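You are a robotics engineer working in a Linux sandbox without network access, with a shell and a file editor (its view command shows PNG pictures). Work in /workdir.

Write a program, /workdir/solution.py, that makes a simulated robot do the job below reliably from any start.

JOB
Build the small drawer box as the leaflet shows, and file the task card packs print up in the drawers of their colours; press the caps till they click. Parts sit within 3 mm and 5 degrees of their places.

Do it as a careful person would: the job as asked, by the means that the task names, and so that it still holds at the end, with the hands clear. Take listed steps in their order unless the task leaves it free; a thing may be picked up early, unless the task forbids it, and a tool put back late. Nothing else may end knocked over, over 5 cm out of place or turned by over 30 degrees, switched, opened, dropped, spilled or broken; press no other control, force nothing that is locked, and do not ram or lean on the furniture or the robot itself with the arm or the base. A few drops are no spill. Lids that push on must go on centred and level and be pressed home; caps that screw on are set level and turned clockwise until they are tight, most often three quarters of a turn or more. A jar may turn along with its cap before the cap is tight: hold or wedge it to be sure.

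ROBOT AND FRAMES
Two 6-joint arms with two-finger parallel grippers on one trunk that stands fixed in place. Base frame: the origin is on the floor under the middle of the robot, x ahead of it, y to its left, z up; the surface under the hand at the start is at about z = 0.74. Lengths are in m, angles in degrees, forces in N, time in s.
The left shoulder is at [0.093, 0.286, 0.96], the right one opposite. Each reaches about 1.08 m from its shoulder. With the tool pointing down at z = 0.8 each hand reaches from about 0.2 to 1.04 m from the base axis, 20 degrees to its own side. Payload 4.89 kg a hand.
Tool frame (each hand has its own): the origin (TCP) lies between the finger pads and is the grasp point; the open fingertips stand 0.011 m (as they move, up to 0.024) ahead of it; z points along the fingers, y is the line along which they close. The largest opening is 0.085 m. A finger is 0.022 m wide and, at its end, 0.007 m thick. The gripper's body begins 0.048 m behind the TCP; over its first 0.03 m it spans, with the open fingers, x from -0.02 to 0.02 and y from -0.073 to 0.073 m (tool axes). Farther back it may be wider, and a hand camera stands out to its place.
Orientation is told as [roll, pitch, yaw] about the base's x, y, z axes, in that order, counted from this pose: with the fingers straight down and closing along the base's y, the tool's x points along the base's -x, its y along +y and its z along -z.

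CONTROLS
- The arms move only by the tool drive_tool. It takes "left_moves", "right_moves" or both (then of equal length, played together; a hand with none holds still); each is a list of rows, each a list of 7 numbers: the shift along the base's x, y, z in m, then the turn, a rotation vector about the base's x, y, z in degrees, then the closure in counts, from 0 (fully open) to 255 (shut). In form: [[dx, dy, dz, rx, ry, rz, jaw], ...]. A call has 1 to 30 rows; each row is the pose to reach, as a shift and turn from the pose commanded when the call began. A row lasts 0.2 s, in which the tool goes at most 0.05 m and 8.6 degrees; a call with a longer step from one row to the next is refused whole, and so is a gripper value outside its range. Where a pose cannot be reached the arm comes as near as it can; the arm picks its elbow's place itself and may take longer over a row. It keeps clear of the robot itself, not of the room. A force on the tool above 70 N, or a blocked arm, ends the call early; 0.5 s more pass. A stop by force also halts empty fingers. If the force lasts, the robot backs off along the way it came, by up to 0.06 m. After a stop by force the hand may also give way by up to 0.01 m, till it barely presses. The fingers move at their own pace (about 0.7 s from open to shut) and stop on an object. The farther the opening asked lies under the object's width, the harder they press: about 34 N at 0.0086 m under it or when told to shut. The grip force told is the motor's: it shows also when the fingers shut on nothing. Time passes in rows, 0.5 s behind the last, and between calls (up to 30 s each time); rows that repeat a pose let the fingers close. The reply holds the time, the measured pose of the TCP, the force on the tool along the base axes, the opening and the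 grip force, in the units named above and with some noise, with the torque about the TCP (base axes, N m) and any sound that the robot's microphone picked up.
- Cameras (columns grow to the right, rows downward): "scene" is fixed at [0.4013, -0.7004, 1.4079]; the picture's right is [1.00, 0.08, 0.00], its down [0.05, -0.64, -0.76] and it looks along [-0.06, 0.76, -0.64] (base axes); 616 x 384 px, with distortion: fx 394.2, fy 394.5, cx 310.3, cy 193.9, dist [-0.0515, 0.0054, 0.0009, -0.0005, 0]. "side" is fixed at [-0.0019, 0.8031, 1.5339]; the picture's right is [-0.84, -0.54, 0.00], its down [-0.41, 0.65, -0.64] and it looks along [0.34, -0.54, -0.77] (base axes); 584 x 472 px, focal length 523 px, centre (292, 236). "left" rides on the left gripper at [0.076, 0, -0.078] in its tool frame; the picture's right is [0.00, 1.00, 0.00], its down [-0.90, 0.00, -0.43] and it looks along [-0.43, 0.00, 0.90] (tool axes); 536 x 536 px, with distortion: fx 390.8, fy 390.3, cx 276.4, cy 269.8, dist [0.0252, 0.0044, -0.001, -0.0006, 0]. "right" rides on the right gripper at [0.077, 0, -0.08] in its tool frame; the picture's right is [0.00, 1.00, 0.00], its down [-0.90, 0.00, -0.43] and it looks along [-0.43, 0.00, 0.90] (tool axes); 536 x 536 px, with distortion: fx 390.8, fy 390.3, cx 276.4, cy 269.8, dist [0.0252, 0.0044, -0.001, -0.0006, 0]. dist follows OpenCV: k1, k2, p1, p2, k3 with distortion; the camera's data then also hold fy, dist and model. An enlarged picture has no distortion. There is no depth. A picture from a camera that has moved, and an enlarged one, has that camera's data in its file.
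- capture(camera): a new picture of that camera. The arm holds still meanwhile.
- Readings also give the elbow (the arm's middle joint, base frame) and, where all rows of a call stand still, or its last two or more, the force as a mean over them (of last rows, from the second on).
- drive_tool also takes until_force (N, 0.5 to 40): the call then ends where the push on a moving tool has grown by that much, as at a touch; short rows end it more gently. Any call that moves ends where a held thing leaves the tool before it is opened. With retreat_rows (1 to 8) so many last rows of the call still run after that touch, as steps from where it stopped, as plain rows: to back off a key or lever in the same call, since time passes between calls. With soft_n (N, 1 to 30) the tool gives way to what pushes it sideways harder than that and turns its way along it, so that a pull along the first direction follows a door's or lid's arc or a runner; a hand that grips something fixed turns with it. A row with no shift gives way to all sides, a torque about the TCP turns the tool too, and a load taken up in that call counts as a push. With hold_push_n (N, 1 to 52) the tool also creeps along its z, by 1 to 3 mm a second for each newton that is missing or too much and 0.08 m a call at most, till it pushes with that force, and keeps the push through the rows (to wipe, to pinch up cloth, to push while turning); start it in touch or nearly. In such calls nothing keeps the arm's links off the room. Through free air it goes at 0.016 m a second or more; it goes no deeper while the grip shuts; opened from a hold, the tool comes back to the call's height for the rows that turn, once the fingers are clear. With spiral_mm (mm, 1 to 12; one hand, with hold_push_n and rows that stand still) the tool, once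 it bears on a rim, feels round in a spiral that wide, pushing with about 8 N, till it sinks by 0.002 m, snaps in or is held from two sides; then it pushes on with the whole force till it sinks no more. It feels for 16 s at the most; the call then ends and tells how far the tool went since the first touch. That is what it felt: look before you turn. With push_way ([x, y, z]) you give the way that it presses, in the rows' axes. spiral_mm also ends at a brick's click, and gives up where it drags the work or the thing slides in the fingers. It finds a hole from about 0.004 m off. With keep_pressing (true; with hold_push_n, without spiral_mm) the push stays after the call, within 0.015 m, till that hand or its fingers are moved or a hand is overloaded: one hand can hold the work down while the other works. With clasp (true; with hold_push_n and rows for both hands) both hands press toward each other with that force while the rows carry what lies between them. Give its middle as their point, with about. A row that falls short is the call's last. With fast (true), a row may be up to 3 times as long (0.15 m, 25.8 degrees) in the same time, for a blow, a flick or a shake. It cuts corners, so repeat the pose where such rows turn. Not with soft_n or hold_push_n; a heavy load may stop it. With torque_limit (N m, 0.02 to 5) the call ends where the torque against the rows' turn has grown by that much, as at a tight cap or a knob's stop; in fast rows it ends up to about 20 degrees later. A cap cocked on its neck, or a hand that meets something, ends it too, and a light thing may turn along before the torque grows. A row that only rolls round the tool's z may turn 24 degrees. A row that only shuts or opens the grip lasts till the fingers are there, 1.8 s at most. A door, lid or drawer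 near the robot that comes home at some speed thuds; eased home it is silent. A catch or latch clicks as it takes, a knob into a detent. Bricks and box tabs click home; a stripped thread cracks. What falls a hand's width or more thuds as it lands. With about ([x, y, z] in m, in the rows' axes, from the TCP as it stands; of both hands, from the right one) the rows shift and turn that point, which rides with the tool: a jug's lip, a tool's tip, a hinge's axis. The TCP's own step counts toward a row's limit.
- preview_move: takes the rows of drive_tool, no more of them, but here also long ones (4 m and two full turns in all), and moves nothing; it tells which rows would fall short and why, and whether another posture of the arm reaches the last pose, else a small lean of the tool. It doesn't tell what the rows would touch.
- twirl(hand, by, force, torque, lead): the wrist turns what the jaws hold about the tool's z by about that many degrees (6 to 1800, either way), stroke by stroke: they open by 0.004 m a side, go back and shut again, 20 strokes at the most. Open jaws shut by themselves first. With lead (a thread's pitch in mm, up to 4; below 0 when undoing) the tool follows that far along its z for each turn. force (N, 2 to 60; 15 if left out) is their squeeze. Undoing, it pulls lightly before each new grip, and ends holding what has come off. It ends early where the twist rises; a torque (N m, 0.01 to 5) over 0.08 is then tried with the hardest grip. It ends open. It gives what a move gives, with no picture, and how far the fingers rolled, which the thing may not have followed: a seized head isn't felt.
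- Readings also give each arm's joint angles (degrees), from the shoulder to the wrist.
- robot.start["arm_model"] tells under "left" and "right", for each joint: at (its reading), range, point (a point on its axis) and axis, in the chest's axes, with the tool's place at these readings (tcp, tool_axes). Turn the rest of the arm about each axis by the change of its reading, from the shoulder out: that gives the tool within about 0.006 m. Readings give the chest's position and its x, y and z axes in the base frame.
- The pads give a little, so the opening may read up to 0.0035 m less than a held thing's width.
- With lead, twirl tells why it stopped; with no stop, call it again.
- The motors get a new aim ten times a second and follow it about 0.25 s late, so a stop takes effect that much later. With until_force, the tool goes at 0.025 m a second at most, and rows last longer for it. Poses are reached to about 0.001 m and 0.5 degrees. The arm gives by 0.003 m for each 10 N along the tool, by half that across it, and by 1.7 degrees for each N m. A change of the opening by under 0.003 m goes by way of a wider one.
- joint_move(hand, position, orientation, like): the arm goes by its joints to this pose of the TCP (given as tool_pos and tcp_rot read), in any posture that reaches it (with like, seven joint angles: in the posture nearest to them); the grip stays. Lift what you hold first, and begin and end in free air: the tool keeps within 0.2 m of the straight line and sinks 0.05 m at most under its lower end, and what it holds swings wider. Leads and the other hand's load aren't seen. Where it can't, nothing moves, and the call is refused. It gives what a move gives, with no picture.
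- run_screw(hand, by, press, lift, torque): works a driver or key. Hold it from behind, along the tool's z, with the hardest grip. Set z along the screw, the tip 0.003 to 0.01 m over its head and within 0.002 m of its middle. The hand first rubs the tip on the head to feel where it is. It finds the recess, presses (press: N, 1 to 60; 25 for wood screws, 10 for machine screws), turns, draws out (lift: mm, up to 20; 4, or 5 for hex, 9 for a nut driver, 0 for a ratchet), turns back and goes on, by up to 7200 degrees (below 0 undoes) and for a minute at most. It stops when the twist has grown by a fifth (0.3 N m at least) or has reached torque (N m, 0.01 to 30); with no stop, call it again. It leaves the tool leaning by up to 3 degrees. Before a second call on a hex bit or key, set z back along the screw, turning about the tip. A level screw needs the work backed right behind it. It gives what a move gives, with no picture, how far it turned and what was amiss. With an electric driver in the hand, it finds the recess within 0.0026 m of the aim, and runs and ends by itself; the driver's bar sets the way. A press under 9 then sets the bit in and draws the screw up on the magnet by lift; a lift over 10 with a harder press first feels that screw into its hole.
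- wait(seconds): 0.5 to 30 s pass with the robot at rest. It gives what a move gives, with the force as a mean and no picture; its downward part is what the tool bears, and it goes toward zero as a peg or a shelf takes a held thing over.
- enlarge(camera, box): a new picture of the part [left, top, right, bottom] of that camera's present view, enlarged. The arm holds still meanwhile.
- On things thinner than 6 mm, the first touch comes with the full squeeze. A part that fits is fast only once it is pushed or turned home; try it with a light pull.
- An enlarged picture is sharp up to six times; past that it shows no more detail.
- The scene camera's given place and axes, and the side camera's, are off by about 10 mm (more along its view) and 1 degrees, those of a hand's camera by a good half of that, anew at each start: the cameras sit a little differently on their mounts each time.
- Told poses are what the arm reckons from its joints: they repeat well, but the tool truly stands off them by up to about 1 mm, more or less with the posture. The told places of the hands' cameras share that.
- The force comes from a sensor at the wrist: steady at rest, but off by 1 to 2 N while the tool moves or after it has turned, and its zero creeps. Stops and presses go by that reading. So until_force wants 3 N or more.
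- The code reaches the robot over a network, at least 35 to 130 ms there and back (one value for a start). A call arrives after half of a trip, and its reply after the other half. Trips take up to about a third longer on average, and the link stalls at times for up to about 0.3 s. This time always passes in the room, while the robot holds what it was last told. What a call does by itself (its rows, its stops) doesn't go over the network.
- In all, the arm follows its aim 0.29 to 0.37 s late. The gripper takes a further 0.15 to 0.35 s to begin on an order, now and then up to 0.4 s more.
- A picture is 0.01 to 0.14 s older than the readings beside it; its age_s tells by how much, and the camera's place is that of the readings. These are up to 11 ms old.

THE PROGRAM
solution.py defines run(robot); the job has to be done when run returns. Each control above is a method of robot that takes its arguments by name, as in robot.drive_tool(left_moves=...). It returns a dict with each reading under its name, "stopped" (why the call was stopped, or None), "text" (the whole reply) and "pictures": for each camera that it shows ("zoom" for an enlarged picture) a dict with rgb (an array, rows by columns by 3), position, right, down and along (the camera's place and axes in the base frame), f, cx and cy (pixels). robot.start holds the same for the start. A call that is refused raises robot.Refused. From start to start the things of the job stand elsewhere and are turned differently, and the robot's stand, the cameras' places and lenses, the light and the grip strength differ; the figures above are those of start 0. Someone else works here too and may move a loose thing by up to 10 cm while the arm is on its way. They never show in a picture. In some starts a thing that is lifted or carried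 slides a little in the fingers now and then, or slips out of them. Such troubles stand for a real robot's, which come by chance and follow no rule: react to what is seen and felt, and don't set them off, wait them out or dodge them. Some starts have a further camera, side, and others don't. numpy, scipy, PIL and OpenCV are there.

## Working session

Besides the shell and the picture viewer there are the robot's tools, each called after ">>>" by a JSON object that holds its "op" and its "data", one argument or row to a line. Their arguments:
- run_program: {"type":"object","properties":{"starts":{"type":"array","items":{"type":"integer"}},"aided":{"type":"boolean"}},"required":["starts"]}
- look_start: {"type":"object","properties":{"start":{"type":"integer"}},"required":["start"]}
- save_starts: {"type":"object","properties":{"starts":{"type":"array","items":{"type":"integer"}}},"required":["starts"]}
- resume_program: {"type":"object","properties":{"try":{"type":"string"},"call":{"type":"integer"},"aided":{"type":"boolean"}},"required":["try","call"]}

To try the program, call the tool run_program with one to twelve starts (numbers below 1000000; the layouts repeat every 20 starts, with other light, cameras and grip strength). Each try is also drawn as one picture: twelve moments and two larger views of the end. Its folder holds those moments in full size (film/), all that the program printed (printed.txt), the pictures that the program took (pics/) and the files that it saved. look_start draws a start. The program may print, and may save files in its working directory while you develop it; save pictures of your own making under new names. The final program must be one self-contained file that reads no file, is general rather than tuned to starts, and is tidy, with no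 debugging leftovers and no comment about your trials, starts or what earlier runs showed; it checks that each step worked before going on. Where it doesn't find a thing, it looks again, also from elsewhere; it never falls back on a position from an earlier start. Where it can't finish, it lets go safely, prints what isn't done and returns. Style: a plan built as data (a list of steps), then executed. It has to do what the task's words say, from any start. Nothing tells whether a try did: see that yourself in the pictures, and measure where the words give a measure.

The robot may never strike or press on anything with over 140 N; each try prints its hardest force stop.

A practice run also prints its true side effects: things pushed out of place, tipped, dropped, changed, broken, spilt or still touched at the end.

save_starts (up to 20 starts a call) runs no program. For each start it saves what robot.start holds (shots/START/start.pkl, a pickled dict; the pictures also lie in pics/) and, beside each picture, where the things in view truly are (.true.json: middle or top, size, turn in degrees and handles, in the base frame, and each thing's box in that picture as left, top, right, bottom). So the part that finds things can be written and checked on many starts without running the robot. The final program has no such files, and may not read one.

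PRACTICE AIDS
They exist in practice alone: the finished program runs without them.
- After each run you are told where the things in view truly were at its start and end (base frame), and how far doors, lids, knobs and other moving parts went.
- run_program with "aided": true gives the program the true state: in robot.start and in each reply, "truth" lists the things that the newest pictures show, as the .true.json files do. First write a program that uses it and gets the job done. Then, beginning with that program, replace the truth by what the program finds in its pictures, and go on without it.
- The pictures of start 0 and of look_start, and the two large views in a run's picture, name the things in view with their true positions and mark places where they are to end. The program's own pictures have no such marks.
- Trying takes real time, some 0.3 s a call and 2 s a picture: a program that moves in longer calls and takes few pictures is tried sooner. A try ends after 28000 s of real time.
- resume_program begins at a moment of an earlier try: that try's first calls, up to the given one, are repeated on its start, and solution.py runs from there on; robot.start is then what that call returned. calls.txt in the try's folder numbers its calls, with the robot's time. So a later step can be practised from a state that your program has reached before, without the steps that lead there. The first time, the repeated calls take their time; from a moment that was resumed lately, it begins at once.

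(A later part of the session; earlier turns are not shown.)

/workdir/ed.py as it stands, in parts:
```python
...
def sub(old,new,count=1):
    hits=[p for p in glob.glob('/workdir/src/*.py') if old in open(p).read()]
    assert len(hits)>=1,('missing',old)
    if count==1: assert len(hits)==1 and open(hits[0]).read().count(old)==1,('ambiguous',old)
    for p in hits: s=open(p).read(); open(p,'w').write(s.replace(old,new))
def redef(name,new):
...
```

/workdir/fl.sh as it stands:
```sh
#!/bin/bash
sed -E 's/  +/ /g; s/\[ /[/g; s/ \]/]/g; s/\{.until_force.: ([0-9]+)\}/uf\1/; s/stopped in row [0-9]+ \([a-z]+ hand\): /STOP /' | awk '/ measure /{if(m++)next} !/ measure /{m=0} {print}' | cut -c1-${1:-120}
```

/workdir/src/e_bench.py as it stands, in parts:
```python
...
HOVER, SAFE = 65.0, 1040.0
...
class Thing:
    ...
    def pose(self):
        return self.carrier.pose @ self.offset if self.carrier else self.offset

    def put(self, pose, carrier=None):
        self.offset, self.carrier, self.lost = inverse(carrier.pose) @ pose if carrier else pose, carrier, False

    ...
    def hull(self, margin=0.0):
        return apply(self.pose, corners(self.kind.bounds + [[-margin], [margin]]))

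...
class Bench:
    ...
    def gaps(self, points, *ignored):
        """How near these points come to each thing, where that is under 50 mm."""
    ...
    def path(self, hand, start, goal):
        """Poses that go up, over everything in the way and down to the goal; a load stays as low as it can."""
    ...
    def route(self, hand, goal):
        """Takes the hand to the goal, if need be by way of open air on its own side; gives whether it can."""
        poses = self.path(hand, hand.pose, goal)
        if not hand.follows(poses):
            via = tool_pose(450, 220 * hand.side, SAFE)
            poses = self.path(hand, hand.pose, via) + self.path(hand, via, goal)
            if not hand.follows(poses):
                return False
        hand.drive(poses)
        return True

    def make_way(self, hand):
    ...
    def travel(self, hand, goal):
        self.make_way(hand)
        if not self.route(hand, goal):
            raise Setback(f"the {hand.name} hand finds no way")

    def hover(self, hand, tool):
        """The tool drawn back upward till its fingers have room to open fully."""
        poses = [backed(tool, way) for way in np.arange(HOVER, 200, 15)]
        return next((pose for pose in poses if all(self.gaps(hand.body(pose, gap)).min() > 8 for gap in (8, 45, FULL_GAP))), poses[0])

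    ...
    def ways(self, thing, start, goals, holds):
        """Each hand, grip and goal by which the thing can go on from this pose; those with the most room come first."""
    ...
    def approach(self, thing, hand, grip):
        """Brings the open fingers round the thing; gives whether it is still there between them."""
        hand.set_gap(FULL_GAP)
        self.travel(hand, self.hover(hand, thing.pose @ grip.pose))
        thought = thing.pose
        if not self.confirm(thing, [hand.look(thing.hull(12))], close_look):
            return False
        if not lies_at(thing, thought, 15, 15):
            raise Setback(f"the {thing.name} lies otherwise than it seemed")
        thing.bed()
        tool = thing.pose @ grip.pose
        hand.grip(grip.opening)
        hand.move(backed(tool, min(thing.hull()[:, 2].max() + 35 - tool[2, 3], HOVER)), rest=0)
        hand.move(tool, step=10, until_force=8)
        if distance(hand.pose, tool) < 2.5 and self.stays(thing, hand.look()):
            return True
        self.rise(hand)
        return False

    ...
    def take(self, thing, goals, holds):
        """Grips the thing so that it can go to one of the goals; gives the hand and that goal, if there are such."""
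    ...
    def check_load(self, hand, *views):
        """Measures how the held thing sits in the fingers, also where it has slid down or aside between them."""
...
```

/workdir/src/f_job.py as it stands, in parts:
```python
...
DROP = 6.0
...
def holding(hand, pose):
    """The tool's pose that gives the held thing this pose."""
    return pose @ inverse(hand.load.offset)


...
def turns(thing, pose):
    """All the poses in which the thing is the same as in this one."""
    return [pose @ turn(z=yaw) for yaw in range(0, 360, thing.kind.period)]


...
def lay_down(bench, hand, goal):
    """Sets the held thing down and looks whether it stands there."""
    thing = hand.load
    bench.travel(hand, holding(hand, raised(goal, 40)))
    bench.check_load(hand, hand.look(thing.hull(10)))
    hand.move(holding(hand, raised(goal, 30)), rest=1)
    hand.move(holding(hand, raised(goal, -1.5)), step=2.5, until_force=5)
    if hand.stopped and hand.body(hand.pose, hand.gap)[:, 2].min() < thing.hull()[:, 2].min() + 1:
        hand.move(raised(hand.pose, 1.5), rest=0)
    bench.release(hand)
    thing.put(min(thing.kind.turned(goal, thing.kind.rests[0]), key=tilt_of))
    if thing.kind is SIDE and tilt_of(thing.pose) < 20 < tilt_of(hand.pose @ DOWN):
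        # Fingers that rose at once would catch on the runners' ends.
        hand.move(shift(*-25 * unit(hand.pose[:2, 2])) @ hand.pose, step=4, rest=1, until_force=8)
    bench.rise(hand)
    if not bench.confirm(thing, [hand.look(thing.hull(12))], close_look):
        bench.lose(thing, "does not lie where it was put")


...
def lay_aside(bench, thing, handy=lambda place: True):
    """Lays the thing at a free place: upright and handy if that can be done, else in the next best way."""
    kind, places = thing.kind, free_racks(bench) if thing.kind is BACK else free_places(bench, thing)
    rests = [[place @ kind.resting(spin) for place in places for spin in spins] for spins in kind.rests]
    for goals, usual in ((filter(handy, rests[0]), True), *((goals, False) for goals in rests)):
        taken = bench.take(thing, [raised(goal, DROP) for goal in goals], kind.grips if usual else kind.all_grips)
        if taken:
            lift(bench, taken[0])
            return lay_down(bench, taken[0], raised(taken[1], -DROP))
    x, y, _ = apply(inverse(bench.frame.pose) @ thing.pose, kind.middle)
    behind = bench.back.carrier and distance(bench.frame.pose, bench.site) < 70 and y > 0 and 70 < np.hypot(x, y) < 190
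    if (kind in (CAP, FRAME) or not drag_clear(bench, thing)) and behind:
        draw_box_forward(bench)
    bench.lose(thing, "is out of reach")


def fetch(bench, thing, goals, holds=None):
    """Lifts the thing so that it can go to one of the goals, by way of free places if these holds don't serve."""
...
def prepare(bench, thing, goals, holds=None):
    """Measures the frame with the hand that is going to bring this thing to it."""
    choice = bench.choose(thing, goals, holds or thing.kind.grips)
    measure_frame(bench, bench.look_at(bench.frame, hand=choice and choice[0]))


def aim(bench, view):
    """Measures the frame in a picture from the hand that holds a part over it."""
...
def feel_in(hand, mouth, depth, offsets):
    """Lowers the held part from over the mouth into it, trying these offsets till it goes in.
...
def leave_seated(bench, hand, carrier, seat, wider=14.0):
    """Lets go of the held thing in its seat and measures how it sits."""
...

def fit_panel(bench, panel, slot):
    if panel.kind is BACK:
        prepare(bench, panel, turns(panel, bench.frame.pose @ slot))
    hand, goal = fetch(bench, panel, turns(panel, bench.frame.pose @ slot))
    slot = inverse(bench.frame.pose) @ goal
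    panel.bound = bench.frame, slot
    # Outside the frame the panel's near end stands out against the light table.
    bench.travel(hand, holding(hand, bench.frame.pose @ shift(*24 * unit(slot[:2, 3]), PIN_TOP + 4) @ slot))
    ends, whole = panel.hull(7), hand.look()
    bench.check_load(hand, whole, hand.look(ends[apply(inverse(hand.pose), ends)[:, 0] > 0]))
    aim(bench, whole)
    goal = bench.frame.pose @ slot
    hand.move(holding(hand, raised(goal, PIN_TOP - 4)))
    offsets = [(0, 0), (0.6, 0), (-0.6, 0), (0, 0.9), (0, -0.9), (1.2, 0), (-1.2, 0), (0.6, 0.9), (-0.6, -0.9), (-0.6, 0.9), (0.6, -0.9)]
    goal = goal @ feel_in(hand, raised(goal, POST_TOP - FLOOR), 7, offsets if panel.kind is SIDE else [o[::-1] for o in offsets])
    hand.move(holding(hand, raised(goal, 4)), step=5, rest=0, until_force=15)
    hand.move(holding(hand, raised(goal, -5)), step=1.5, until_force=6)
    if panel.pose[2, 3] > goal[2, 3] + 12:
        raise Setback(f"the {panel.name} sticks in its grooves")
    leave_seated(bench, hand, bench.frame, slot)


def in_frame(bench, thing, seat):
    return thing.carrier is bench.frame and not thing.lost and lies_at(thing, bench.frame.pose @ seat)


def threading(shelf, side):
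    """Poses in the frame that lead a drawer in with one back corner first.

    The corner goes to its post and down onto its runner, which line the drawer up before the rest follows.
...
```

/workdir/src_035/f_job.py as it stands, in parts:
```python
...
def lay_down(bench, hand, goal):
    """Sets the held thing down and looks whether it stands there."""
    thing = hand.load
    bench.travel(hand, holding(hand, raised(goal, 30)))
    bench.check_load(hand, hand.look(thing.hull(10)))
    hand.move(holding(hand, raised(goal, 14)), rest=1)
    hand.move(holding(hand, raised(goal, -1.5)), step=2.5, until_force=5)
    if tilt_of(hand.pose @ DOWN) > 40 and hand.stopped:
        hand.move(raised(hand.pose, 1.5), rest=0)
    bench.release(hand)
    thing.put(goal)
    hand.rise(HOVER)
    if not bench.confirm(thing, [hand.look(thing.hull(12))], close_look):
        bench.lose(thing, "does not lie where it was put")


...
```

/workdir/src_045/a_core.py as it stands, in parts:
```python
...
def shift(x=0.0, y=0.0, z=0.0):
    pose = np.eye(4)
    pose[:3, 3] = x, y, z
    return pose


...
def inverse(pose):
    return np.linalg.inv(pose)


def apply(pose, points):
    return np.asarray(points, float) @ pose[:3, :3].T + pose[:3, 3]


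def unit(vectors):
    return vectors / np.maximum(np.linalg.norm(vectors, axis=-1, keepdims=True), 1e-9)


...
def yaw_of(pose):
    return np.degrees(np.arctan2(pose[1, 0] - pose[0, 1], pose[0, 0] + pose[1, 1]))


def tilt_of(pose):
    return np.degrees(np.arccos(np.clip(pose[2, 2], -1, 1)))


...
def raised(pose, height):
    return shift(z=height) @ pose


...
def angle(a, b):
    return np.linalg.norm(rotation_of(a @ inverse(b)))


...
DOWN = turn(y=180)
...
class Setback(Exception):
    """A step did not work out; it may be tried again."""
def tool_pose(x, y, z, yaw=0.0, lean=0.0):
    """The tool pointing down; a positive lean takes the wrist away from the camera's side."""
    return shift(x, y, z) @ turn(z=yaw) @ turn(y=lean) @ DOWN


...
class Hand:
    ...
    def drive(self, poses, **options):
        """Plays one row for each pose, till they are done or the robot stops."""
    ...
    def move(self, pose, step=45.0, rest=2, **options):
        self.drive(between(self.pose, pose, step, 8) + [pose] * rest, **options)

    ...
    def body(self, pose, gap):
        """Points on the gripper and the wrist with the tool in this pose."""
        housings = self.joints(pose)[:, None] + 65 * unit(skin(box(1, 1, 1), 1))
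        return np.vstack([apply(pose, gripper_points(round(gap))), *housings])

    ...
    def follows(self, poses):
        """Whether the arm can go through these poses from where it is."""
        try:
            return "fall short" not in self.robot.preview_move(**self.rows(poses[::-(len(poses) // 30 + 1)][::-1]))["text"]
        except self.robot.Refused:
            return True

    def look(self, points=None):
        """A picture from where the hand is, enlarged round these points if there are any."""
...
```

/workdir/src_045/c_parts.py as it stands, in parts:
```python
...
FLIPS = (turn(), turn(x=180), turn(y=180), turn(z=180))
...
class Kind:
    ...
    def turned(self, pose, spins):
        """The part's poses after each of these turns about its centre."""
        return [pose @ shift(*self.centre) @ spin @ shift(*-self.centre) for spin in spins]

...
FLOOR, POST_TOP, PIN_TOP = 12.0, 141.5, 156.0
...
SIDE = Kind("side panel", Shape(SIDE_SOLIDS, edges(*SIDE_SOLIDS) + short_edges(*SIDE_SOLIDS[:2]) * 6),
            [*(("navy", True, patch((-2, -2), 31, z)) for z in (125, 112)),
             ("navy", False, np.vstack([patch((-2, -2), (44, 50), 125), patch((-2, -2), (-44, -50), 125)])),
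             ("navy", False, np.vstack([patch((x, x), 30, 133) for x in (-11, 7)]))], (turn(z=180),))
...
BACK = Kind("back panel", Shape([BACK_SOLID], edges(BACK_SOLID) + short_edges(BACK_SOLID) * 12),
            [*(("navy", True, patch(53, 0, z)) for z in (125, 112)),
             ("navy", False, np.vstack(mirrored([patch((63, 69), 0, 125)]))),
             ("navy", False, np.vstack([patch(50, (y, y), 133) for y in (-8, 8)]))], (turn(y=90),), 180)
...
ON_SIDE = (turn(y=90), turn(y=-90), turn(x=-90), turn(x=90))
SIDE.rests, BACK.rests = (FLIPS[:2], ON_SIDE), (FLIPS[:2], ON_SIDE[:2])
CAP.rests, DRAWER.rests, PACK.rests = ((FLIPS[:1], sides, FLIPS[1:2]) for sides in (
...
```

```bash
cd /workdir && cat src/d_find.py
```

```text
# ---------------------------------------------------------------- finding parts

CHART_CORNER, CHART_SIZE, CELL = np.array([120.0, -760.0]), (420, 760), 2.0
HUES = {"green": (120, 40, 0.27), "yellow": (47, 14, 0.53), "pink": (341, 25, 0.28), "blue": (210, 13, 0.36)}


def table_colour(views):
    """The colour that the grey table has in these views."""
    pixels = np.vstack([view.tone[view.open_area > 0][::7] for view in views])
    light = pixels.max(axis=1)
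    pixels = pixels[(light > np.percentile(light, 35)) & (light < 250)]
    casts, cast = np.log(pixels[:, ::2] + 1) - np.log(pixels[:, 1:2] + 1), np.zeros(2)
    for radius in (np.inf, 0.2, 0.12, 0.08, 0.05, 0.05):
        near = np.linalg.norm(casts - cast, axis=1) < radius
        cast = np.median(casts[near], axis=0)
    return np.median(pixels[near], axis=0)


def tinted(view, tint, colour=None):
    """A mask of the pixels that have this tint."""
    hue, strength, light = view.shades
    navy = (np.abs(hue - 230) < 14) & (strength > 0.24) & (light < 0.95)
    if tint == "navy":
        return navy
    if tint == "white":
        return (strength < 0.2) & (light > 0.6)
    if tint == "metal":
        return (strength < 0.22) & (light > 0.25)
    if tint == "wood":
        return (np.abs(hue - 38) < 9) & (strength > 0.2) & (strength < 0.5) & (light > 0.3)
    if tint == "black":
        span = int(36 * view.focal[0] / (view.eye[2] - TABLE))
        ground = cv2.morphologyEx(light, cv2.MORPH_CLOSE, np.ones((span, span), np.uint8))
        return (light < np.minimum(0.62, 0.66 * ground)) & (light * strength < 0.11) & ~navy
    middle, width, least = HUES[colour]
    if tint == "strong":
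        return (np.abs(wrap(hue - middle)) < width) & (strength > least) & (light > 0.06) & ~(navy & (hue > 219))
    faint = (np.abs(wrap(hue - middle)) < width + 15) & (strength > 0.04)
    if tint == "faint":
        return faint & (strength > 0.08) & (light > 0.15) & ~navy & ((np.abs(hue - 31) > 11) | (strength > 0.53))
    return faint & (strength < least) & (light > 0.45)


def chart(views, tint, colour, z):
    """A map of the level z: the share of the views that show this tint there."""
    cells = np.float32([[0, 0], [40, 0], [0, 40], [40, 40]])
    total = np.zeros((*CHART_SIZE[::-1], 2), np.float32)
    for view in views:
        near = cells + np.float32((view.at_height(view.size / 2, z)[:2] - CHART_CORNER) / CELL)
        pixels = view.project(np.c_[CHART_CORNER + near * CELL, np.full(4, z)])
        layers = np.dstack([view.steepness * tinted(view, tint, colour), view.steepness])
        total += cv2.warpPerspective(layers, cv2.getPerspectiveTransform(np.float32(pixels), near), CHART_SIZE)
    return cv2.GaussianBlur(total[..., 0] / (total[..., 1] + 0.01), (0, 0), 0.6)


def search(kind, colour, views, floor=TABLE + 3):
    """Where this kind's pattern shows on the table: (likeness, pose), the best first."""
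    charts = {key: chart(views, key[0], colour, floor + key[1]) for key in {(tint, points[0, 2]) for tint, _, points in kind.pattern}}

    def likeness(places):
        shares = {True: [], False: []}
        for tint, there, points in kind.pattern:
            spots = (points[:, 0] + 1j * points[:, 1]) * np.exp(1j * np.radians(places[:, 2:]))
            cells = (np.dstack([spots.real, spots.imag]) + places[:, None, :2] - CHART_CORNER) / CELL
            shares[there].append(sample(charts[tint, points[0, 2]], cells).mean(axis=1))
        return (np.min(shares[True], axis=0) + np.mean(shares[True], axis=0)) / 2 - np.mean(shares[False], axis=0)

    chance = np.random.default_rng(0)
    tint, _, points = kind.pattern[0]
    seeds = np.argwhere(charts[tint, points[0, 2]] > 0.4)[:, ::-1] * CELL + CHART_CORNER
    if not len(seeds):
        return []
    places = np.c_[chance.choice(seeds, 30000), chance.uniform(-180, 180, 30000)]
    places = places[np.argsort(-np.concatenate([likeness(part) for part in np.split(places, 10)]))]
    found, apart = [], max(14, 0.4 * min(kind.bounds[1, :2] - kind.bounds[0, :2]))
    while len(places) and len(found) < (30 if kind is CAP else 12):
        place = places[0]
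        for size in (4, 3, 2, 1, 0.5):
            tries = np.vstack([place, place + size * chance.normal(size=(200, 3))])
            scores = likeness(tries)
            place = tries[scores.argmax()]
        places = places[1:][np.linalg.norm(places[1:, :2] - place[:2], axis=1) > apart]
        found.append((scores.max(), level(*place[:2], floor, place[2])))
    found.sort(key=lambda entry: -entry[0])
    return [entry for k, entry in enumerate(found) if all(distance(entry[1], pose) > apart for _, pose in found[:k])]


def bedded(kind, pose):
    """The pose laid flat on the table or a board, if it nearly is."""
    for rest in map(kind.resting, itertools.chain(*kind.rests)):
        place = pose @ inverse(rest)
        floor = TABLE + BOARD * (place[2, 3] > TABLE + BOARD / 2)
        if abs(place[2, 3] - floor) < (3 if kind is CAP else 2.2) and tilt_of(place) < (22 if kind is CAP else 1.6):
            return level(*apply(pose, kind.centre)[:2], floor, yaw_of(place)) @ rest
    return pose


def clearest(kind, pose, views, count=4):
    """The views that show this place best."""
    points = apply(pose, corners(kind.bounds))
    shares = [np.mean(cv2.remap(view.steepness, np.float32(view.project(points)[None]), None, cv2.INTER_NEAREST) ** 0.15)
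              for view in views]
    return [views[k] for k in np.argsort(shares)[::-1][:count] if shares[k] > 0.3]


def mark_contrast(kind, pose, views):
    """How much light and dark shows where the part's mark would be; a middling amount if no view faces that."""
    points = apply(pose, MARKS[kind])
    lights = [sample(view.tone, view.project(points)[None]).sum(axis=2) for view in views
              if abs(unit(view.eye - points[0]) @ pose[:3, 2]) > 0.25 and not kind.shape.hides(pose, view.eye, points[:1])[0]]
    return np.median([light.std() / light.mean() for light in lights] or [0.07 if kind is PACK else 0.2])


def settle(kind, guess, views, others):
    """The best fit of a part that lies about there."""
    views = clearest(kind, guess, views)
    spin = {SIDE: (1.5, 1.5, 3), BACK: (1.5, 1.5, 3), FRAME: (1, 1, 3), CAP: (1 + 8 * abs(guess[2, 0]), 1, 0)}
    return fit(kind.shape, guess, views, (3, 3, 3, *spin.get(kind, (3, 3, 3))), others, axes=shift(*kind.middle))


def identify(kind, guess, views, others):
    """The best fit of a part that lies about there, whichever way round."""
    start = shift(*apply(guess, kind.centre) - kind.centre) if kind is CAP else guess
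    fits = [settle(kind, pose, views, others) for pose in (guess, *kind.turned(start, kind.twins))]
    found = max(fits, key=lambda other: other.count * (other.support + 0.03 * (other is fits[0]) - 0.5))
    if kind is CAP:
        found.pose = found.pose @ turn(z=-yaw_of(inverse(guess) @ found.pose))
    if kind in MARKS:
        rivals = [Fit(pose, found.support, found.count) if kind is PACK else settle(kind, pose, views, others)
                  for pose in kind.turned(found.pose, FLIPS if kind is PACK else FLIPS[::3])]
        views = clearest(kind, guess, views)
        found = max(rivals, key=lambda rival: 3 * rival.support + mark_contrast(kind, rival.pose, views) - angle(rival.pose, guess) / 1e5)
    return found


def close_look(kind, guess, views, others):
    """The best fit in a picture from near by, which also shows which way round a small part lies."""
    return (identify if kind in (PACK, CAP) else settle)(kind, guess, views, others)


def facets(solid, spacing):
    """Middles of small patches all over a solid's faces, and their areas as vectors."""
    counts = np.ceil((solid[1] - solid[0]) / spacing).astype(int)
    sizes = (solid[1] - solid[0]) / counts
    spans = [low + size * (np.arange(count) + 0.5) for low, size, count in zip(solid[0], sizes, counts)]
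    return np.array([(point, np.eye(3)[axis] * sizes.prod() / sizes[axis]) for axis in range(3)
                     for point in itertools.product(*spans[:axis], solid[:, axis], *spans[axis + 1:])]).swapaxes(0, 1)


def locate(kind, colour, views, others, alike, last):
    """Poses near the last known one in which a fallen part would cover its colours in all views, the best first.

    alike are point clouds of known things that account for these colours too.
    """
    def stains(view, tint):
        scale = view.focal[0] / (view.eye[2] - TABLE)
        mask = cv2.morphologyEx(np.uint8(tinted(view, tint, colour)), cv2.MORPH_CLOSE, np.ones([int(8 * scale) | 1] * 2))
        mask = np.where(mask, 1 - view.outline(*alike), -0.5) * view.open_area
        return cv2.GaussianBlur(np.float32(mask), (0, 0), 0.3 * spacing * scale)

    def likeness(middles, spins):
        total, axes = 0, np.float32(spins.as_matrix()).swapaxes(1, 2)
        for (points, areas), images in blocks:
            points, areas = (points - centre) @ axes + middles[:, None], areas @ axes
            for view, image, depth in zip(views, images, depths):
                rays, pixels = middles - view.eye, view.project(points)
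                sizes = np.abs(areas @ rays[..., None])[..., 0] / np.linalg.norm(rays, axis=1)[:, None] ** 3
                shares = np.where(np.linalg.norm(points - view.eye, axis=2) < sample(depth, pixels) + 4, sample(image, pixels), -0.05)
                total += np.sum(sizes * np.where(points[..., 2] > TABLE - 3, shares, -1), axis=1)
        return total

    chance, centre, spacing = np.random.default_rng(0), kind.centre, 3 + kind.radius / 6
    depths = [view.depths(others) for view in views]
    blocks = [(facets(solid, spacing), [stains(view, tint) for view in views]) for tint, solid in kind.blocks]
    seeds = chance.uniform([-170, -170, 0], [170, 170, 175], (300, 300, 3)) + [*last[:2, 3], TABLE]
    shares = sum(sample(image, view.project(seeds)) for view, image in zip(views, blocks[-1][1]))
    seeds = seeds.reshape(-1, 3)[np.argsort(-shares.ravel())[:int(5 * kind.radius)]]
    middles, spins = chance.choice(seeds, 4000), Rotation.from_quat(chance.normal(size=(4000, 4)))
    best = np.argsort(-likeness(middles, spins))[:24]
    for size in np.geomspace(0.3, 0.02, 18):
        changes, parents = size * chance.normal(size=(24 * 24, 6)), np.repeat(best, 24)
        changes[::24] = 0
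        middles, spins = middles[parents] + changes[:, :3] * kind.radius / 2, Rotation.from_rotvec(changes[:, 3:]) * spins[parents]
        scores = likeness(middles, spins)
        best = scores.reshape(24, 24).argmax(axis=1) + 24 * np.arange(24)
    poses = []
    for index in best[np.argsort(-scores[best])]:
        pose = shift(*middles[index]) @ turn(*spins[index].as_rotvec(degrees=True)) @ shift(*-centre)
        pose = min(kind.turned(pose, FLIPS), key=lambda other: angle(other, last))
        if all(np.linalg.norm(apply(pose, centre) - apply(other, centre)) > 8 or kind is not CAP and angle(pose, other) > 8
               for other in poses):
            poses.append(pose)
    return poses[:3]


def refine(kind, guess, views, others):
    """The best fit that the edges lead to from a rough guess."""
    def loose(pose):
        return fit(kind.shape, pose, views, [5] * 6, others, axes=shift(*kind.middle))

    found, lengthwise = identify(kind, guess, views, others), np.eye(3)[np.argmax(kind.bounds[1] - kind.bounds[0])]
    for slides in ([0], [-14, 14, -30, 30]):
        if found.support < 0.75 and kind is not CAP:
            guesses = [pose @ shift(*slide * lengthwise) for slide in slides for pose in kind.turned(found.pose, FLIPS[::3])]
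            rough = max(map(loose, guesses), key=lambda other: other.support)
            found = max(found, identify(kind, loose(rough.pose).pose, views, others), key=lambda other: other.support)
    return found


def sweep(kind, guess, views, others):
    """The best fit of a part that may have been pushed by a few cm."""
    fits, steps = [settle(kind, guess, views, others)], range(-24, 25, 12)
    if fits[0].support < 0.72:
        rough = [settle(kind, guess @ level(x, y, 0, yaw), clearest(kind, guess, views, 1), others)
                 for x, y, yaw in itertools.product(steps, steps, (-8, 0, 8))]
        fits += [settle(kind, found.pose, views, others) for found in sorted(rough, key=lambda found: -found.evidence)[:3]]
    return max(fits, key=lambda found: found.support)


def settle_flat(kind, guess, views, others):
    """The best fit of a part whose height and tilt are known."""
    return fit(kind.shape, guess, clearest(kind, guess, views), (2, 2, 0.1, 0.02, 0.02, 2), others, axes=shift(*kind.middle))


def agreement(thing, pose, views, others):
    """The share of the thing's visible pattern that has the right tint."""
    hits = []
    for view, (tint, there, points) in itertools.product(views, thing.kind.pattern):
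        if there:
            points = apply(pose, points)
            pixels = np.round(view.project(points)).astype(int).clip(0, view.size - 1)
            seen = view.open_area[pixels[:, 1], pixels[:, 0]] > 0
            for shape, place in others:
                seen &= ~shape.hides(place, view.eye, points)
            hits += list(tinted(view, tint, thing.colour)[pixels[seen, 1], pixels[seen, 0]])
    return np.mean(hits) if len(hits) > 5 else 1.0


def convincing(thing, found, views, others):
    if thing.carrier:
        return found.support > (0.6 if len(views) > 1 and thing.kind is BACK else 0.72)
    if thing.kind is CAP and abs(found.pose[2, 2]) < 0.7 and views:
        # The end of a black plug looks much like a cap on its side, but more black adjoins it.
        around = dots(ring(*apply(found.pose, CAP.middle), 14.5, 32))[None]
        black = [sample(np.float32(tinted(view, "black") * view.open_area), view.project(around)) for view in views]
        return found.support - np.mean(black) > 0.71
    if found.support > 0.8 and found.evidence > 40:
        return True
    return found.support > (0.6 if thing.kind is SIDE else 0.66) and agreement(thing, found.pose, views, others) > 0.5
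```

```bash
cd /workdir && ls runs/046_start514 runs/046_start514/film | head -30; cat sf.py | head -30; grep -n -A14 "STEP find what has moved" runs/046_start514/log.txt | grep -E "TRACE|FAIL|refine" | ./fl.sh 150 | sed -n 8,40p
```

```text
runs/046_start514:
calls.txt
film
film.png
log.txt
pics
printed.txt
solution.py
v

runs/046_start514/film:
00_0s.png
01_45s.png
02_77s.png
03_145s.png
04_205s.png
05_257s.png
06_365s.png
07_459s.png
08_641s.png
09_910s.png
10_1011s.png
11_1145s.png
# sf.py RUN fit numbers... : draws fits ; vN draws plain view
exec(open('/workdir/off.py').read())
KINDS={'frame':FRAME,'side':SIDE,'back':BACK,'drawer':DRAWER,'pack':PACK,'plate':PLATE,'cap':CAP}
def rundir(r): return sorted(glob.glob(f'/workdir/runs/{r}*'))[0] if not r.startswith('s') else sorted(glob.glob(f'/workdir/runs/*_start{r[1:]}'))[-1]
def getview(R,n):
    d=pickle.load(open(f'{R}/v/{n}.pkl','rb')); h=fake(d['hand']); h.pose,h.gap=d['pose'],d['gap']
    try: h.mount,h.white=pickle.load(open(f'{R}/v/hands.pkl','rb'))[h.name]
    except FileNotFoundError: pass
    v=View(h,dict(d['picture'],rgb=cv2.imdecode(d['picture']['png'],1))); v.truth=d['truth']; v.n=n; return v
def getfit(R,k):
    f=pickle.load(open(f'{R}/v/f{k}.pkl','rb')); f['views']=[getview(R,n) for n in f['views']]
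    if isinstance(f['name'],str): f['shape']=KINDS[f['name']].shape
    else: f['shape']=Shape([],[]); f['shape'].__dict__.update(f['name'])
    f['others']=[(Shape(s,[]),p) for s,p in f['others']]; return f
def refit(f,**kw): return fit(f['shape'],f['guess'],f['views'],kw.get('spread',f['spread']),f['others'],**f['kw'])
def show(v,f=None,pose=None,S=536,label=''):
    sc=S/536; im=cv2.resize((255*(v.rgb/255)**.7).astype('u1')[:,:,::-1],(S,S),interpolation=cv2.INTER_CUBIC if sc>=1 else cv2.INTER_AREA)
    if f:
        _,px,nn=edge_samples(f['shape'],f['pose'] if pose is None else pose,v,f['others'],True)
        if len(px):
            off=np.abs(v.edge_table(px,nn,5)[0][:,10])
            for p,o in zip(px,off): cv2.circle(im,tuple(int(round(x*16)) for x in (p+.5)*sc-.5),14,(0,255,0) if o<1.2 else (0,0,255),-1,16,4)
    cv2.putText(im,f'{label} v{v.n}',(4,16),0,.5,(0,255,255),1,16); return im
if __name__=='__main__':
    import os
    R=rundir(sys.argv[1]); ims=[]; S=int(os.environ.get('S',500))
    for a in sys.argv[2:]:
        if a[0]=='v': ims.append(show(getview(R,int(a[1:])),S=S))
        else: f=getfit(R,int(a)); ims+=[show(v,f,S=S,label='f'+a) for v in f['views']]
    sheet(ims,min(len(ims),1610//S))
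305- TRACE 2 v[47, 48, 49, 50] back panel
306- fit351 refine id back panel s=0.56 n=546 d=[-2.1 -6.5 -1.1 -1.3 2.9 2.] at [511.6 -180. 763.8] tilt 33
310- fit356 refine id back panel s=0.54 n=531 d=[0. -0.1 -0. -0. 0. 0.] at [511.6 -180.1 763.7] tilt 33
338- TRACE 2 v[53, 54, 55, 56] back panel
339- fit370 refine id back panel s=0.60 n=525 d=[-3.2 -1. -2.7 -1.4 2.7 1.1] at [511.5 -167.7 752.7] tilt 37
343- fit375 refine id back panel s=0.78 n=607 d=[-0. -0. 0. -0. 0. 0.] at [510.8 -166.2 745.5] tilt 34
345- fit377 refine id back panel s=0.54 n=513 d=[-1.2 -7.2 -5.5 -1.2 2. -0.4] at [511. -175.6 760.1] tilt 35
403- TRACE 3 v[59, 60, 61, 62] side panel
404- fit415 refine id side panel s=0.84 n=942 d=[0.1 4.6 1.9 1.3 -3.6 9.] at [609.4 -357.5 762.2] tilt 91
405- TRACED side panel True at [638.8 -414.8 756.6] tilt 91 truth [([0.639, -0.414, 0.757], 90)]
420- TRACE 3 v[64, 65, 66, 67] side panel
421- fit418 refine id side panel s=0.86 n=933 d=[-4.9 3.5 0.1 1.1 0.7 8.] at [609.6 -357.3 761.9] tilt 90
422- TRACED side panel True at [639. -414.6 757.3] tilt 90 truth [([0.639, -0.414, 0.757], 90)]
453- TRACE 4 v[71, 72, 73, 74] side panel
454- fit423 refine id side panel s=0.39 n=483 d=[-0.5 1.7 -3.3 0.6 -1. 6.4] at [492.1 -36.5 744.3] tilt 20
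458- fit428 refine id side panel s=0.47 n=537 d=[0.1 0.2 -0.3 0.1 -0.1 -0.] at [486.5 -40.8 736.1] tilt 22
536- TRACE 4 v[91, 92, 93, 94] side panel
537- fit493 refine id side panel s=0.40 n=540 d=[-6.3 -0. 0.4 0.7 1.4 6.4] at [488.2 -41.3 750.5] tilt 21
541- fit498 refine id side panel s=0.42 n=579 d=[-0.1 0.1 0.1 0. 0. 0.] at [494.7 -41.8 750.3] tilt 18
609- FAIL GIVEUP side panel
617- FAIL slide in the back panel : Setback('the back panel is not where it was seen') ['fit_panel:1848', 'fetch:1691', '_tk:2249', 'take:1450', 'lose
623- TRACE 2 v[114, 115, 116, 117] back panel
624- fit561 refine id back panel s=0.85 n=868 d=[0.5 0.9 -2.2 0.7 -0. 1.4] at [510.9 -165.3 747.] tilt 45
625- TRACED back panel True at [511.9 -210.8 792.6] tilt 45 truth [([0.512, -0.21, 0.793], 45)]
697- TRACE 3 v[129, 130, 131, 132] side panel
698- fit584 refine id side panel s=0.92 n=1021 d=[-1.5 -0.2 1.3 0.2 -3. -2.3] at [740.5 -383.7 748.5] tilt 89
699- TRACED side panel True at [802. -403.3 745.] tilt 89 truth [([0.802, -0.403, 0.746], 90)]
734- TRACE 3 v[137, 138, 139, 140] side panel
735- fit596 refine id side panel s=0.88 n=903 d=[-4.6 -1. 0.3 -0.4 -0.9 -2.6] at [731.6 -396.1 748.8] tilt 90
736- TRACED side panel True at [701.7 -338.9 745.1] tilt 90 truth [([0.702, -0.338, 0.746], 90)]
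816- TRACE 3 v[153, 154, 155, 156] side panel
817- fit628 refine id side panel s=0.88 n=1019 d=[-6.4 0.3 -0.8 0.2 1.6 -4.4] at [711.4 -362. 744.2] tilt 81
818- TRACED side panel True at [691.6 -423.1 750.6] tilt 81 truth [([0.692, -0.423, 0.752], 80)]
```

```bash
cd /workdir && S=400 python3 sf.py 046_start514 v64 v65 v71 v72 v73 v74 v53 v54; sed -n 425,452p runs/046_start514/log.txt | ./fl.sh 150 | tail -18
```

```text
 #308 approach r [534.1 -156.3 910.5] F[0.5 1.2 -0.2] g25.9 
 #309 approach r [534.5 -155.9 873.1] F[0. -0.2 0.4] g25.9 uf8 
 fit422 stays side v[70] s=0.77 n=297 d=[-0. -0.1 -0.1 -1.4 0.1 0.] at [530.7 -154.5 745.6]
 #311 take r [534.5 -155.9 873.1] F[-0.2 0. 0.] g6.7 
 #312 lift r [534.6 -156. 903.1] F[0.2 -0.3 -1.] g6.7 
 DROP side panel row 11/19
 #314 route r [510.6 -35.3 1052.7] F[0. -0.5 -0.1] g20.9 {'heard': 'thud'} ['heard: thud']
 #315 route r [510.6 -35.1 1052.7] F[-0.5 -0.3 -0.2] g0.0 
 FAIL slide in the left side panel : Setback('dropped by the harness') ['fit_panel:1852', 'travel:1239', 'route:1229', '_dr:2272']
STEP free the hands t=835 cpu=107 call=315
 #316 release r [510.6 -35.1 1052.7] F[-0.3 0. 0.] g13.9 
 #317 rise r [510.4 -35. 1118.] F[-0.1 -0.2 -0.2] g13.9 
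 #318 rise r [510.4 -34.9 1118.] F[0.2 -0.1 -0.3] g85.2 
STEP find what has moved t=839 cpu=107 call=318
 #320 route r [587.8 -27.7 1056.4] F[0.1 0.2 -0.2] g85.2 
 #323 route r [446.1 -26.4 1133.9] F[-0.1 -0.4 -0.3] g85.2 
 #326 route r [582.6 -157. 1040.3] F[-0.1 -1.1 0.5] g85.2 
 #329 route r [510. 25. 1134.5] F[-0.7 -0.9 0.3] g85.2 
```

View /workdir/v/a.jpg

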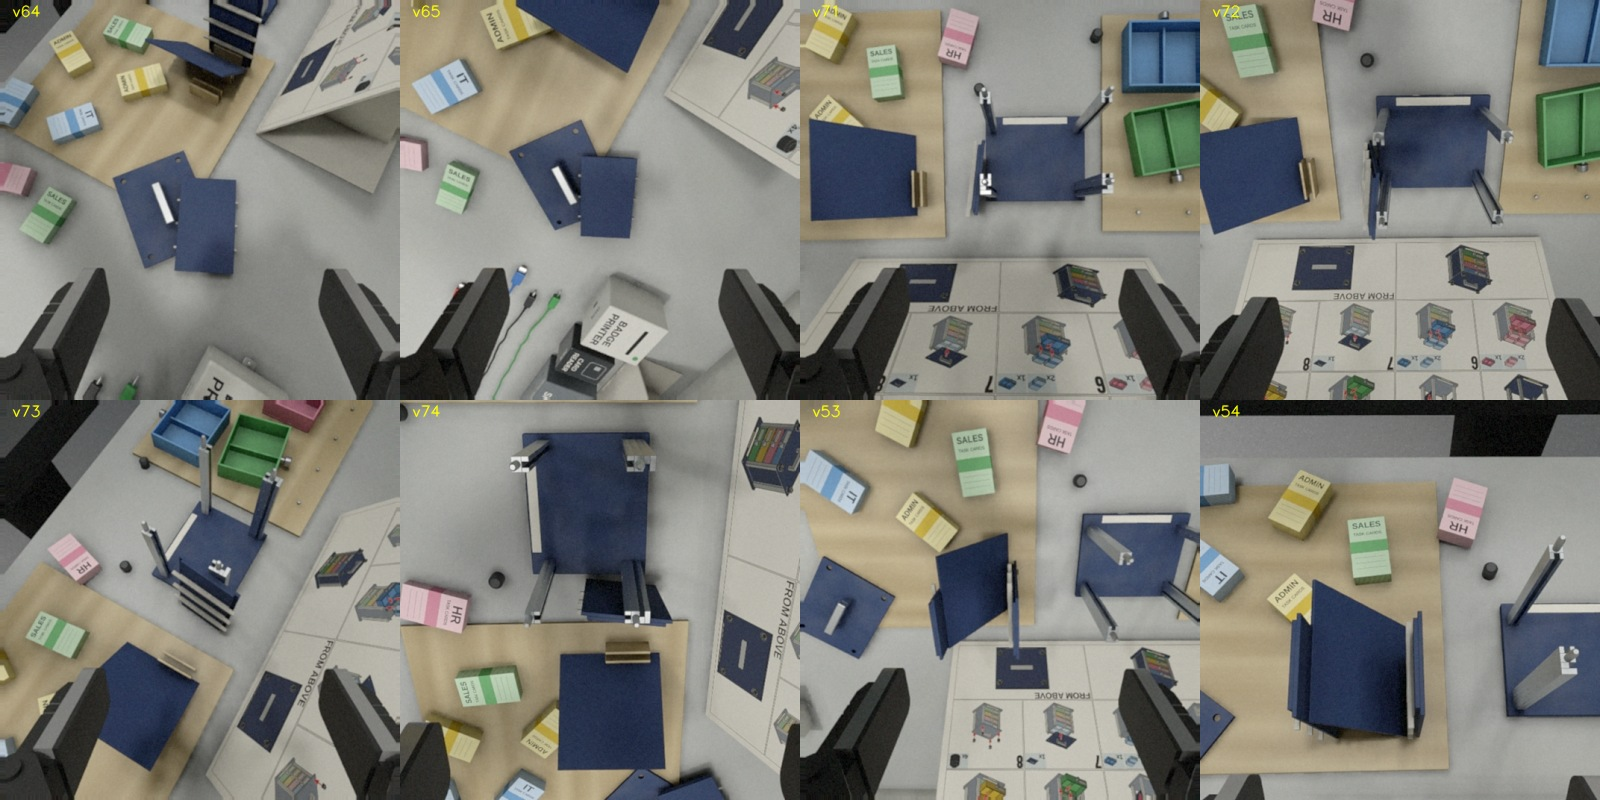

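```bash
cd /workdir && cp -r src src_046 && cat ed.py && cat > /tmp/e.py <<'EOF'
import sys; sys.path.insert(0,'/workdir')
from ed import *
sub('''        poses = self.path(hand, hand.pose, goal)
        if not hand.follows(poses):
            via = tool_pose(450, 220 * hand.side, SAFE)
            poses = self.path(hand, hand.pose, via) + self.path(hand, via, goal)
            if not hand.follows(poses):
                return False
        hand.drive(poses)
        return True
''','''        straight = self.hover(hand, tool_pose(*hand.pose[:3, 3], yaw_of(hand.pose @ DOWN)))
        for via in ([], [tool_pose(450, 220 * hand.side, SAFE)], [straight])[:2 + (tilt_of(hand.pose @ DOWN) > 42)]:
            poses = [pose for a, b in zip([hand.pose, *via], [*via, goal]) for pose in self.path(hand, a, b)]
            if hand.follows(poses):
                hand.drive(poses)
                return True
        return False
''')
sub('''if need be by way of open air on its own side; gives whether it can.''','''if need be by way of open air or after standing it straight; gives whether it can.''')
sub('''HOVER)), rest=0)
        hand.move(tool, step=10, until_force=8)
''','''HOVER)), rest=0, until_force=10)
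        if not hand.stopped:
            hand.move(tool, step=10, until_force=8)
''')
sub('''    thing.put(min(thing.kind.turned(goal, thing.kind.rests[0]), key=tilt_of))
    if thing.kind is SIDE and tilt_of(thing.pose) < 20 < tilt_of(hand.pose @ DOWN):
        # Fingers that rose at once would catch on the runners' ends.
        hand.move(shift(*-25 * unit(hand.pose[:2, 2])) @ hand.pose, step=4, rest=1, until_force=8)
''','''    thing.put(goal)
''')
sub('SIDE.rests, BACK.rests = (FLIPS[:2], ON_SIDE), (FLIPS[:2], ON_SIDE[:2])','SIDE.rests, BACK.rests = (ON_SIDE[:2], (*FLIPS[:2], *ON_SIDE[2:])), (FLIPS[:2], ON_SIDE[:2])')
redef('fit_panel','''def fit_panel(bench, panel, slot):
    """A fallen panel is taken by any grip that starts it in its grooves, and slides down the rest of the way."""
    def clear(height):
        return bench.gaps(hand.body(holding(hand, raised(goal, height)), hand.gap + 8), hand).min() > 0.5 + height / 15

    goals, holds = turns(panel, bench.frame.pose @ slot), None
    if not any(bench.ways(panel, panel.pose, goals, panel.kind.grips)):
        goals, holds = [raised(pose, 60) for goal in goals for pose in panel.kind.turned(goal, FLIPS[:2])], panel.kind.all_grips
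    if panel.kind is BACK or holds:
        prepare(bench, panel, goals, holds)
    hand, goal = fetch(bench, panel, goals, holds)
    panel.offset = min(panel.kind.turned(panel.offset, FLIPS), key=lambda offset: angle(holding(hand, goal) @ offset, bench.frame.pose @ slot))
    panel.bound = bench.frame, slot
    # Outside the frame the panel's near end stands out against the light table.
    bench.travel(hand, holding(hand, bench.frame.pose @ shift(*24 * unit(slot[:2, 3]), PIN_TOP + 4) @ slot))
    ends, whole = panel.hull(7), hand.look()
    bench.check_load(hand, whole, hand.look(ends if holds else ends[apply(inverse(hand.pose), ends)[:, 0] > 0]))
    aim(bench, whole)
    goal = bench.frame.pose @ slot
    hand.move(holding(hand, raised(goal, PIN_TOP - 4)))
    offsets = [(0, 0), (0.6, 0), (-0.6, 0), (0, 0.9), (0, -0.9), (1.2, 0), (-1.2, 0), (0.6, 0.9), (-0.6, -0.9), (-0.6, 0.9), (0.6, -0.9)]
    goal = goal @ feel_in(hand, raised(goal, POST_TOP - FLOOR), 7, offsets if panel.kind is SIDE else [o[::-1] for o in offsets])
    goal = raised(goal, next(filter(clear, range(0, 70, 5)), 70) + 5 if holds else 0)
    hand.move(holding(hand, raised(goal, 4)), step=5, rest=0, until_force=15)
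    hand.move(holding(hand, raised(goal, -5)), step=1.5, until_force=6)
    if panel.pose[2, 3] > goal[2, 3] + 12:
        raise Setback(f"the {panel.name} sticks in its grooves")
    leave_seated(bench, hand, bench.frame, slot)
''')
sub('''    for goals, usual in ((filter(handy, rests[0]), True), *((goals, False) for goals in rests)):
        taken = bench.take(thing, [raised(goal, DROP) for goal in goals], kind.grips if usual else kind.all_grips)
''','''    best = list(filter(handy, rests[0]))
    for goals, holds in ((best, kind.grips), *((goals, kind.all_grips) for goals in (best, *rests))):
        taken = bench.take(thing, [raised(goal, DROP) for goal in goals], holds)
''')
sub('at a free place: upright and handy if that can be done','at a free place: in its best way and handy if that can be done')
EOF
python3 /tmp/e.py; cat t13.py; cat harness.py | tail -8
```

```text
import glob
def sub(old,new,count=1):
    hits=[p for p in glob.glob('/workdir/src/*.py') if old in open(p).read()]
    assert len(hits)>=1,('missing',old)
    if count==1: assert len(hits)==1 and open(hits[0]).read().count(old)==1,('ambiguous',old)
    for p in hits: s=open(p).read(); open(p,'w').write(s.replace(old,new))
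def redef(name,new):
    "replace a top-level function or a method by name"
    import re
    for p in glob.glob('/workdir/src/*.py'):
        L=open(p).read().split('\n')
        for i,l in enumerate(L):
            m=re.match(r'( *)def '+name+r'\(',l)
            if m:
                ind=len(m.group(1)); j=i+1
                while j<len(L) and (not L[j].strip() or len(L[j])-len(L[j].lstrip())>ind): j+=1
                if new.strip():
                    while not L[j-1].strip(): j-=1
                open(p,'w').write('\n'.join(L[:i]+(new.strip('\n').split('\n') if new.strip() else [])+L[j:])); return
    raise KeyError(name)
# which rescue ways exist: t13.py RUN call partIndex
exec(open('/workdir/t11.py').read().split("if __name__=='__main__':\n    pics")[0])
def why(r,c,i):
    b=state(rundir(r),c); t=b.parts[i]; k=t.kind; t.bed(); t0=time.time(); P=free_places(b,t)
    print(r,t.name,np.round(vec(t.pose)),'places',[np.round(p[:2,3]).tolist() for p in P[::8]],'grips',len(k.all_grips))
    C=Counter()
    for g,h in itertools.product(k.all_grips,b.hands):
        tool=t.pose@g.pose
        if tilt_of(tool@DOWN)>=68: continue
        if not(h.reaches(tool) and h.reaches(raised(tool,HOVER))): C['reach']+=1; continue
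        pts=np.vstack([h.body(tool,x) for x in (g.opening,g.width)])
        if pts[:,2].min()<TABLE-.5: C['table']+=1; continue
        hit=[o.name for o in b.around(t) if o.distances(pts).min()<.5]
        C[hit[0] if hit else f'OK{g.width:.0f}/{tilt_of(tool@DOWN):.0f}']+=1
    print('  ',dict(C))
    for spins in k.rests: print('  ways',len(list(itertools.islice(b.ways(t,t.pose,[raised(p@k.resting(s),DROP) for p in P for s in spins],k.all_grips),20))),end='')
    print(f'  {time.time()-t0:.0f}s'); return b,t
if __name__=='__main__':
    for a in (('037_start8',155,2),('037_start16',162,3),('037_start1',384,20),('037_start13',363,19),('037_start13',411,19)): why(*a)
_mp2=make_plan
def make_plan(bench):
    return [Step(s.text,s.action,(lambda s:lambda b,*a: bool(a) and a[0] in _gone or s.done(b,*a))(s),s.arguments,min(s.patience,4) if s.arguments else np.inf) for s in _mp2(bench)]
_run2=run
def run(robot):
    global _rng,SKIP,DROPS
    _rng=np.random.default_rng(int(abs(sum(robot.start['left_tool_pos']))*1e4)+SEED); log('CWD',os.getcwd())
    SKIP,DROPS=SCEN[int(os.getcwd().split('start')[-1])%len(SCEN)]; _run2(robot)
```

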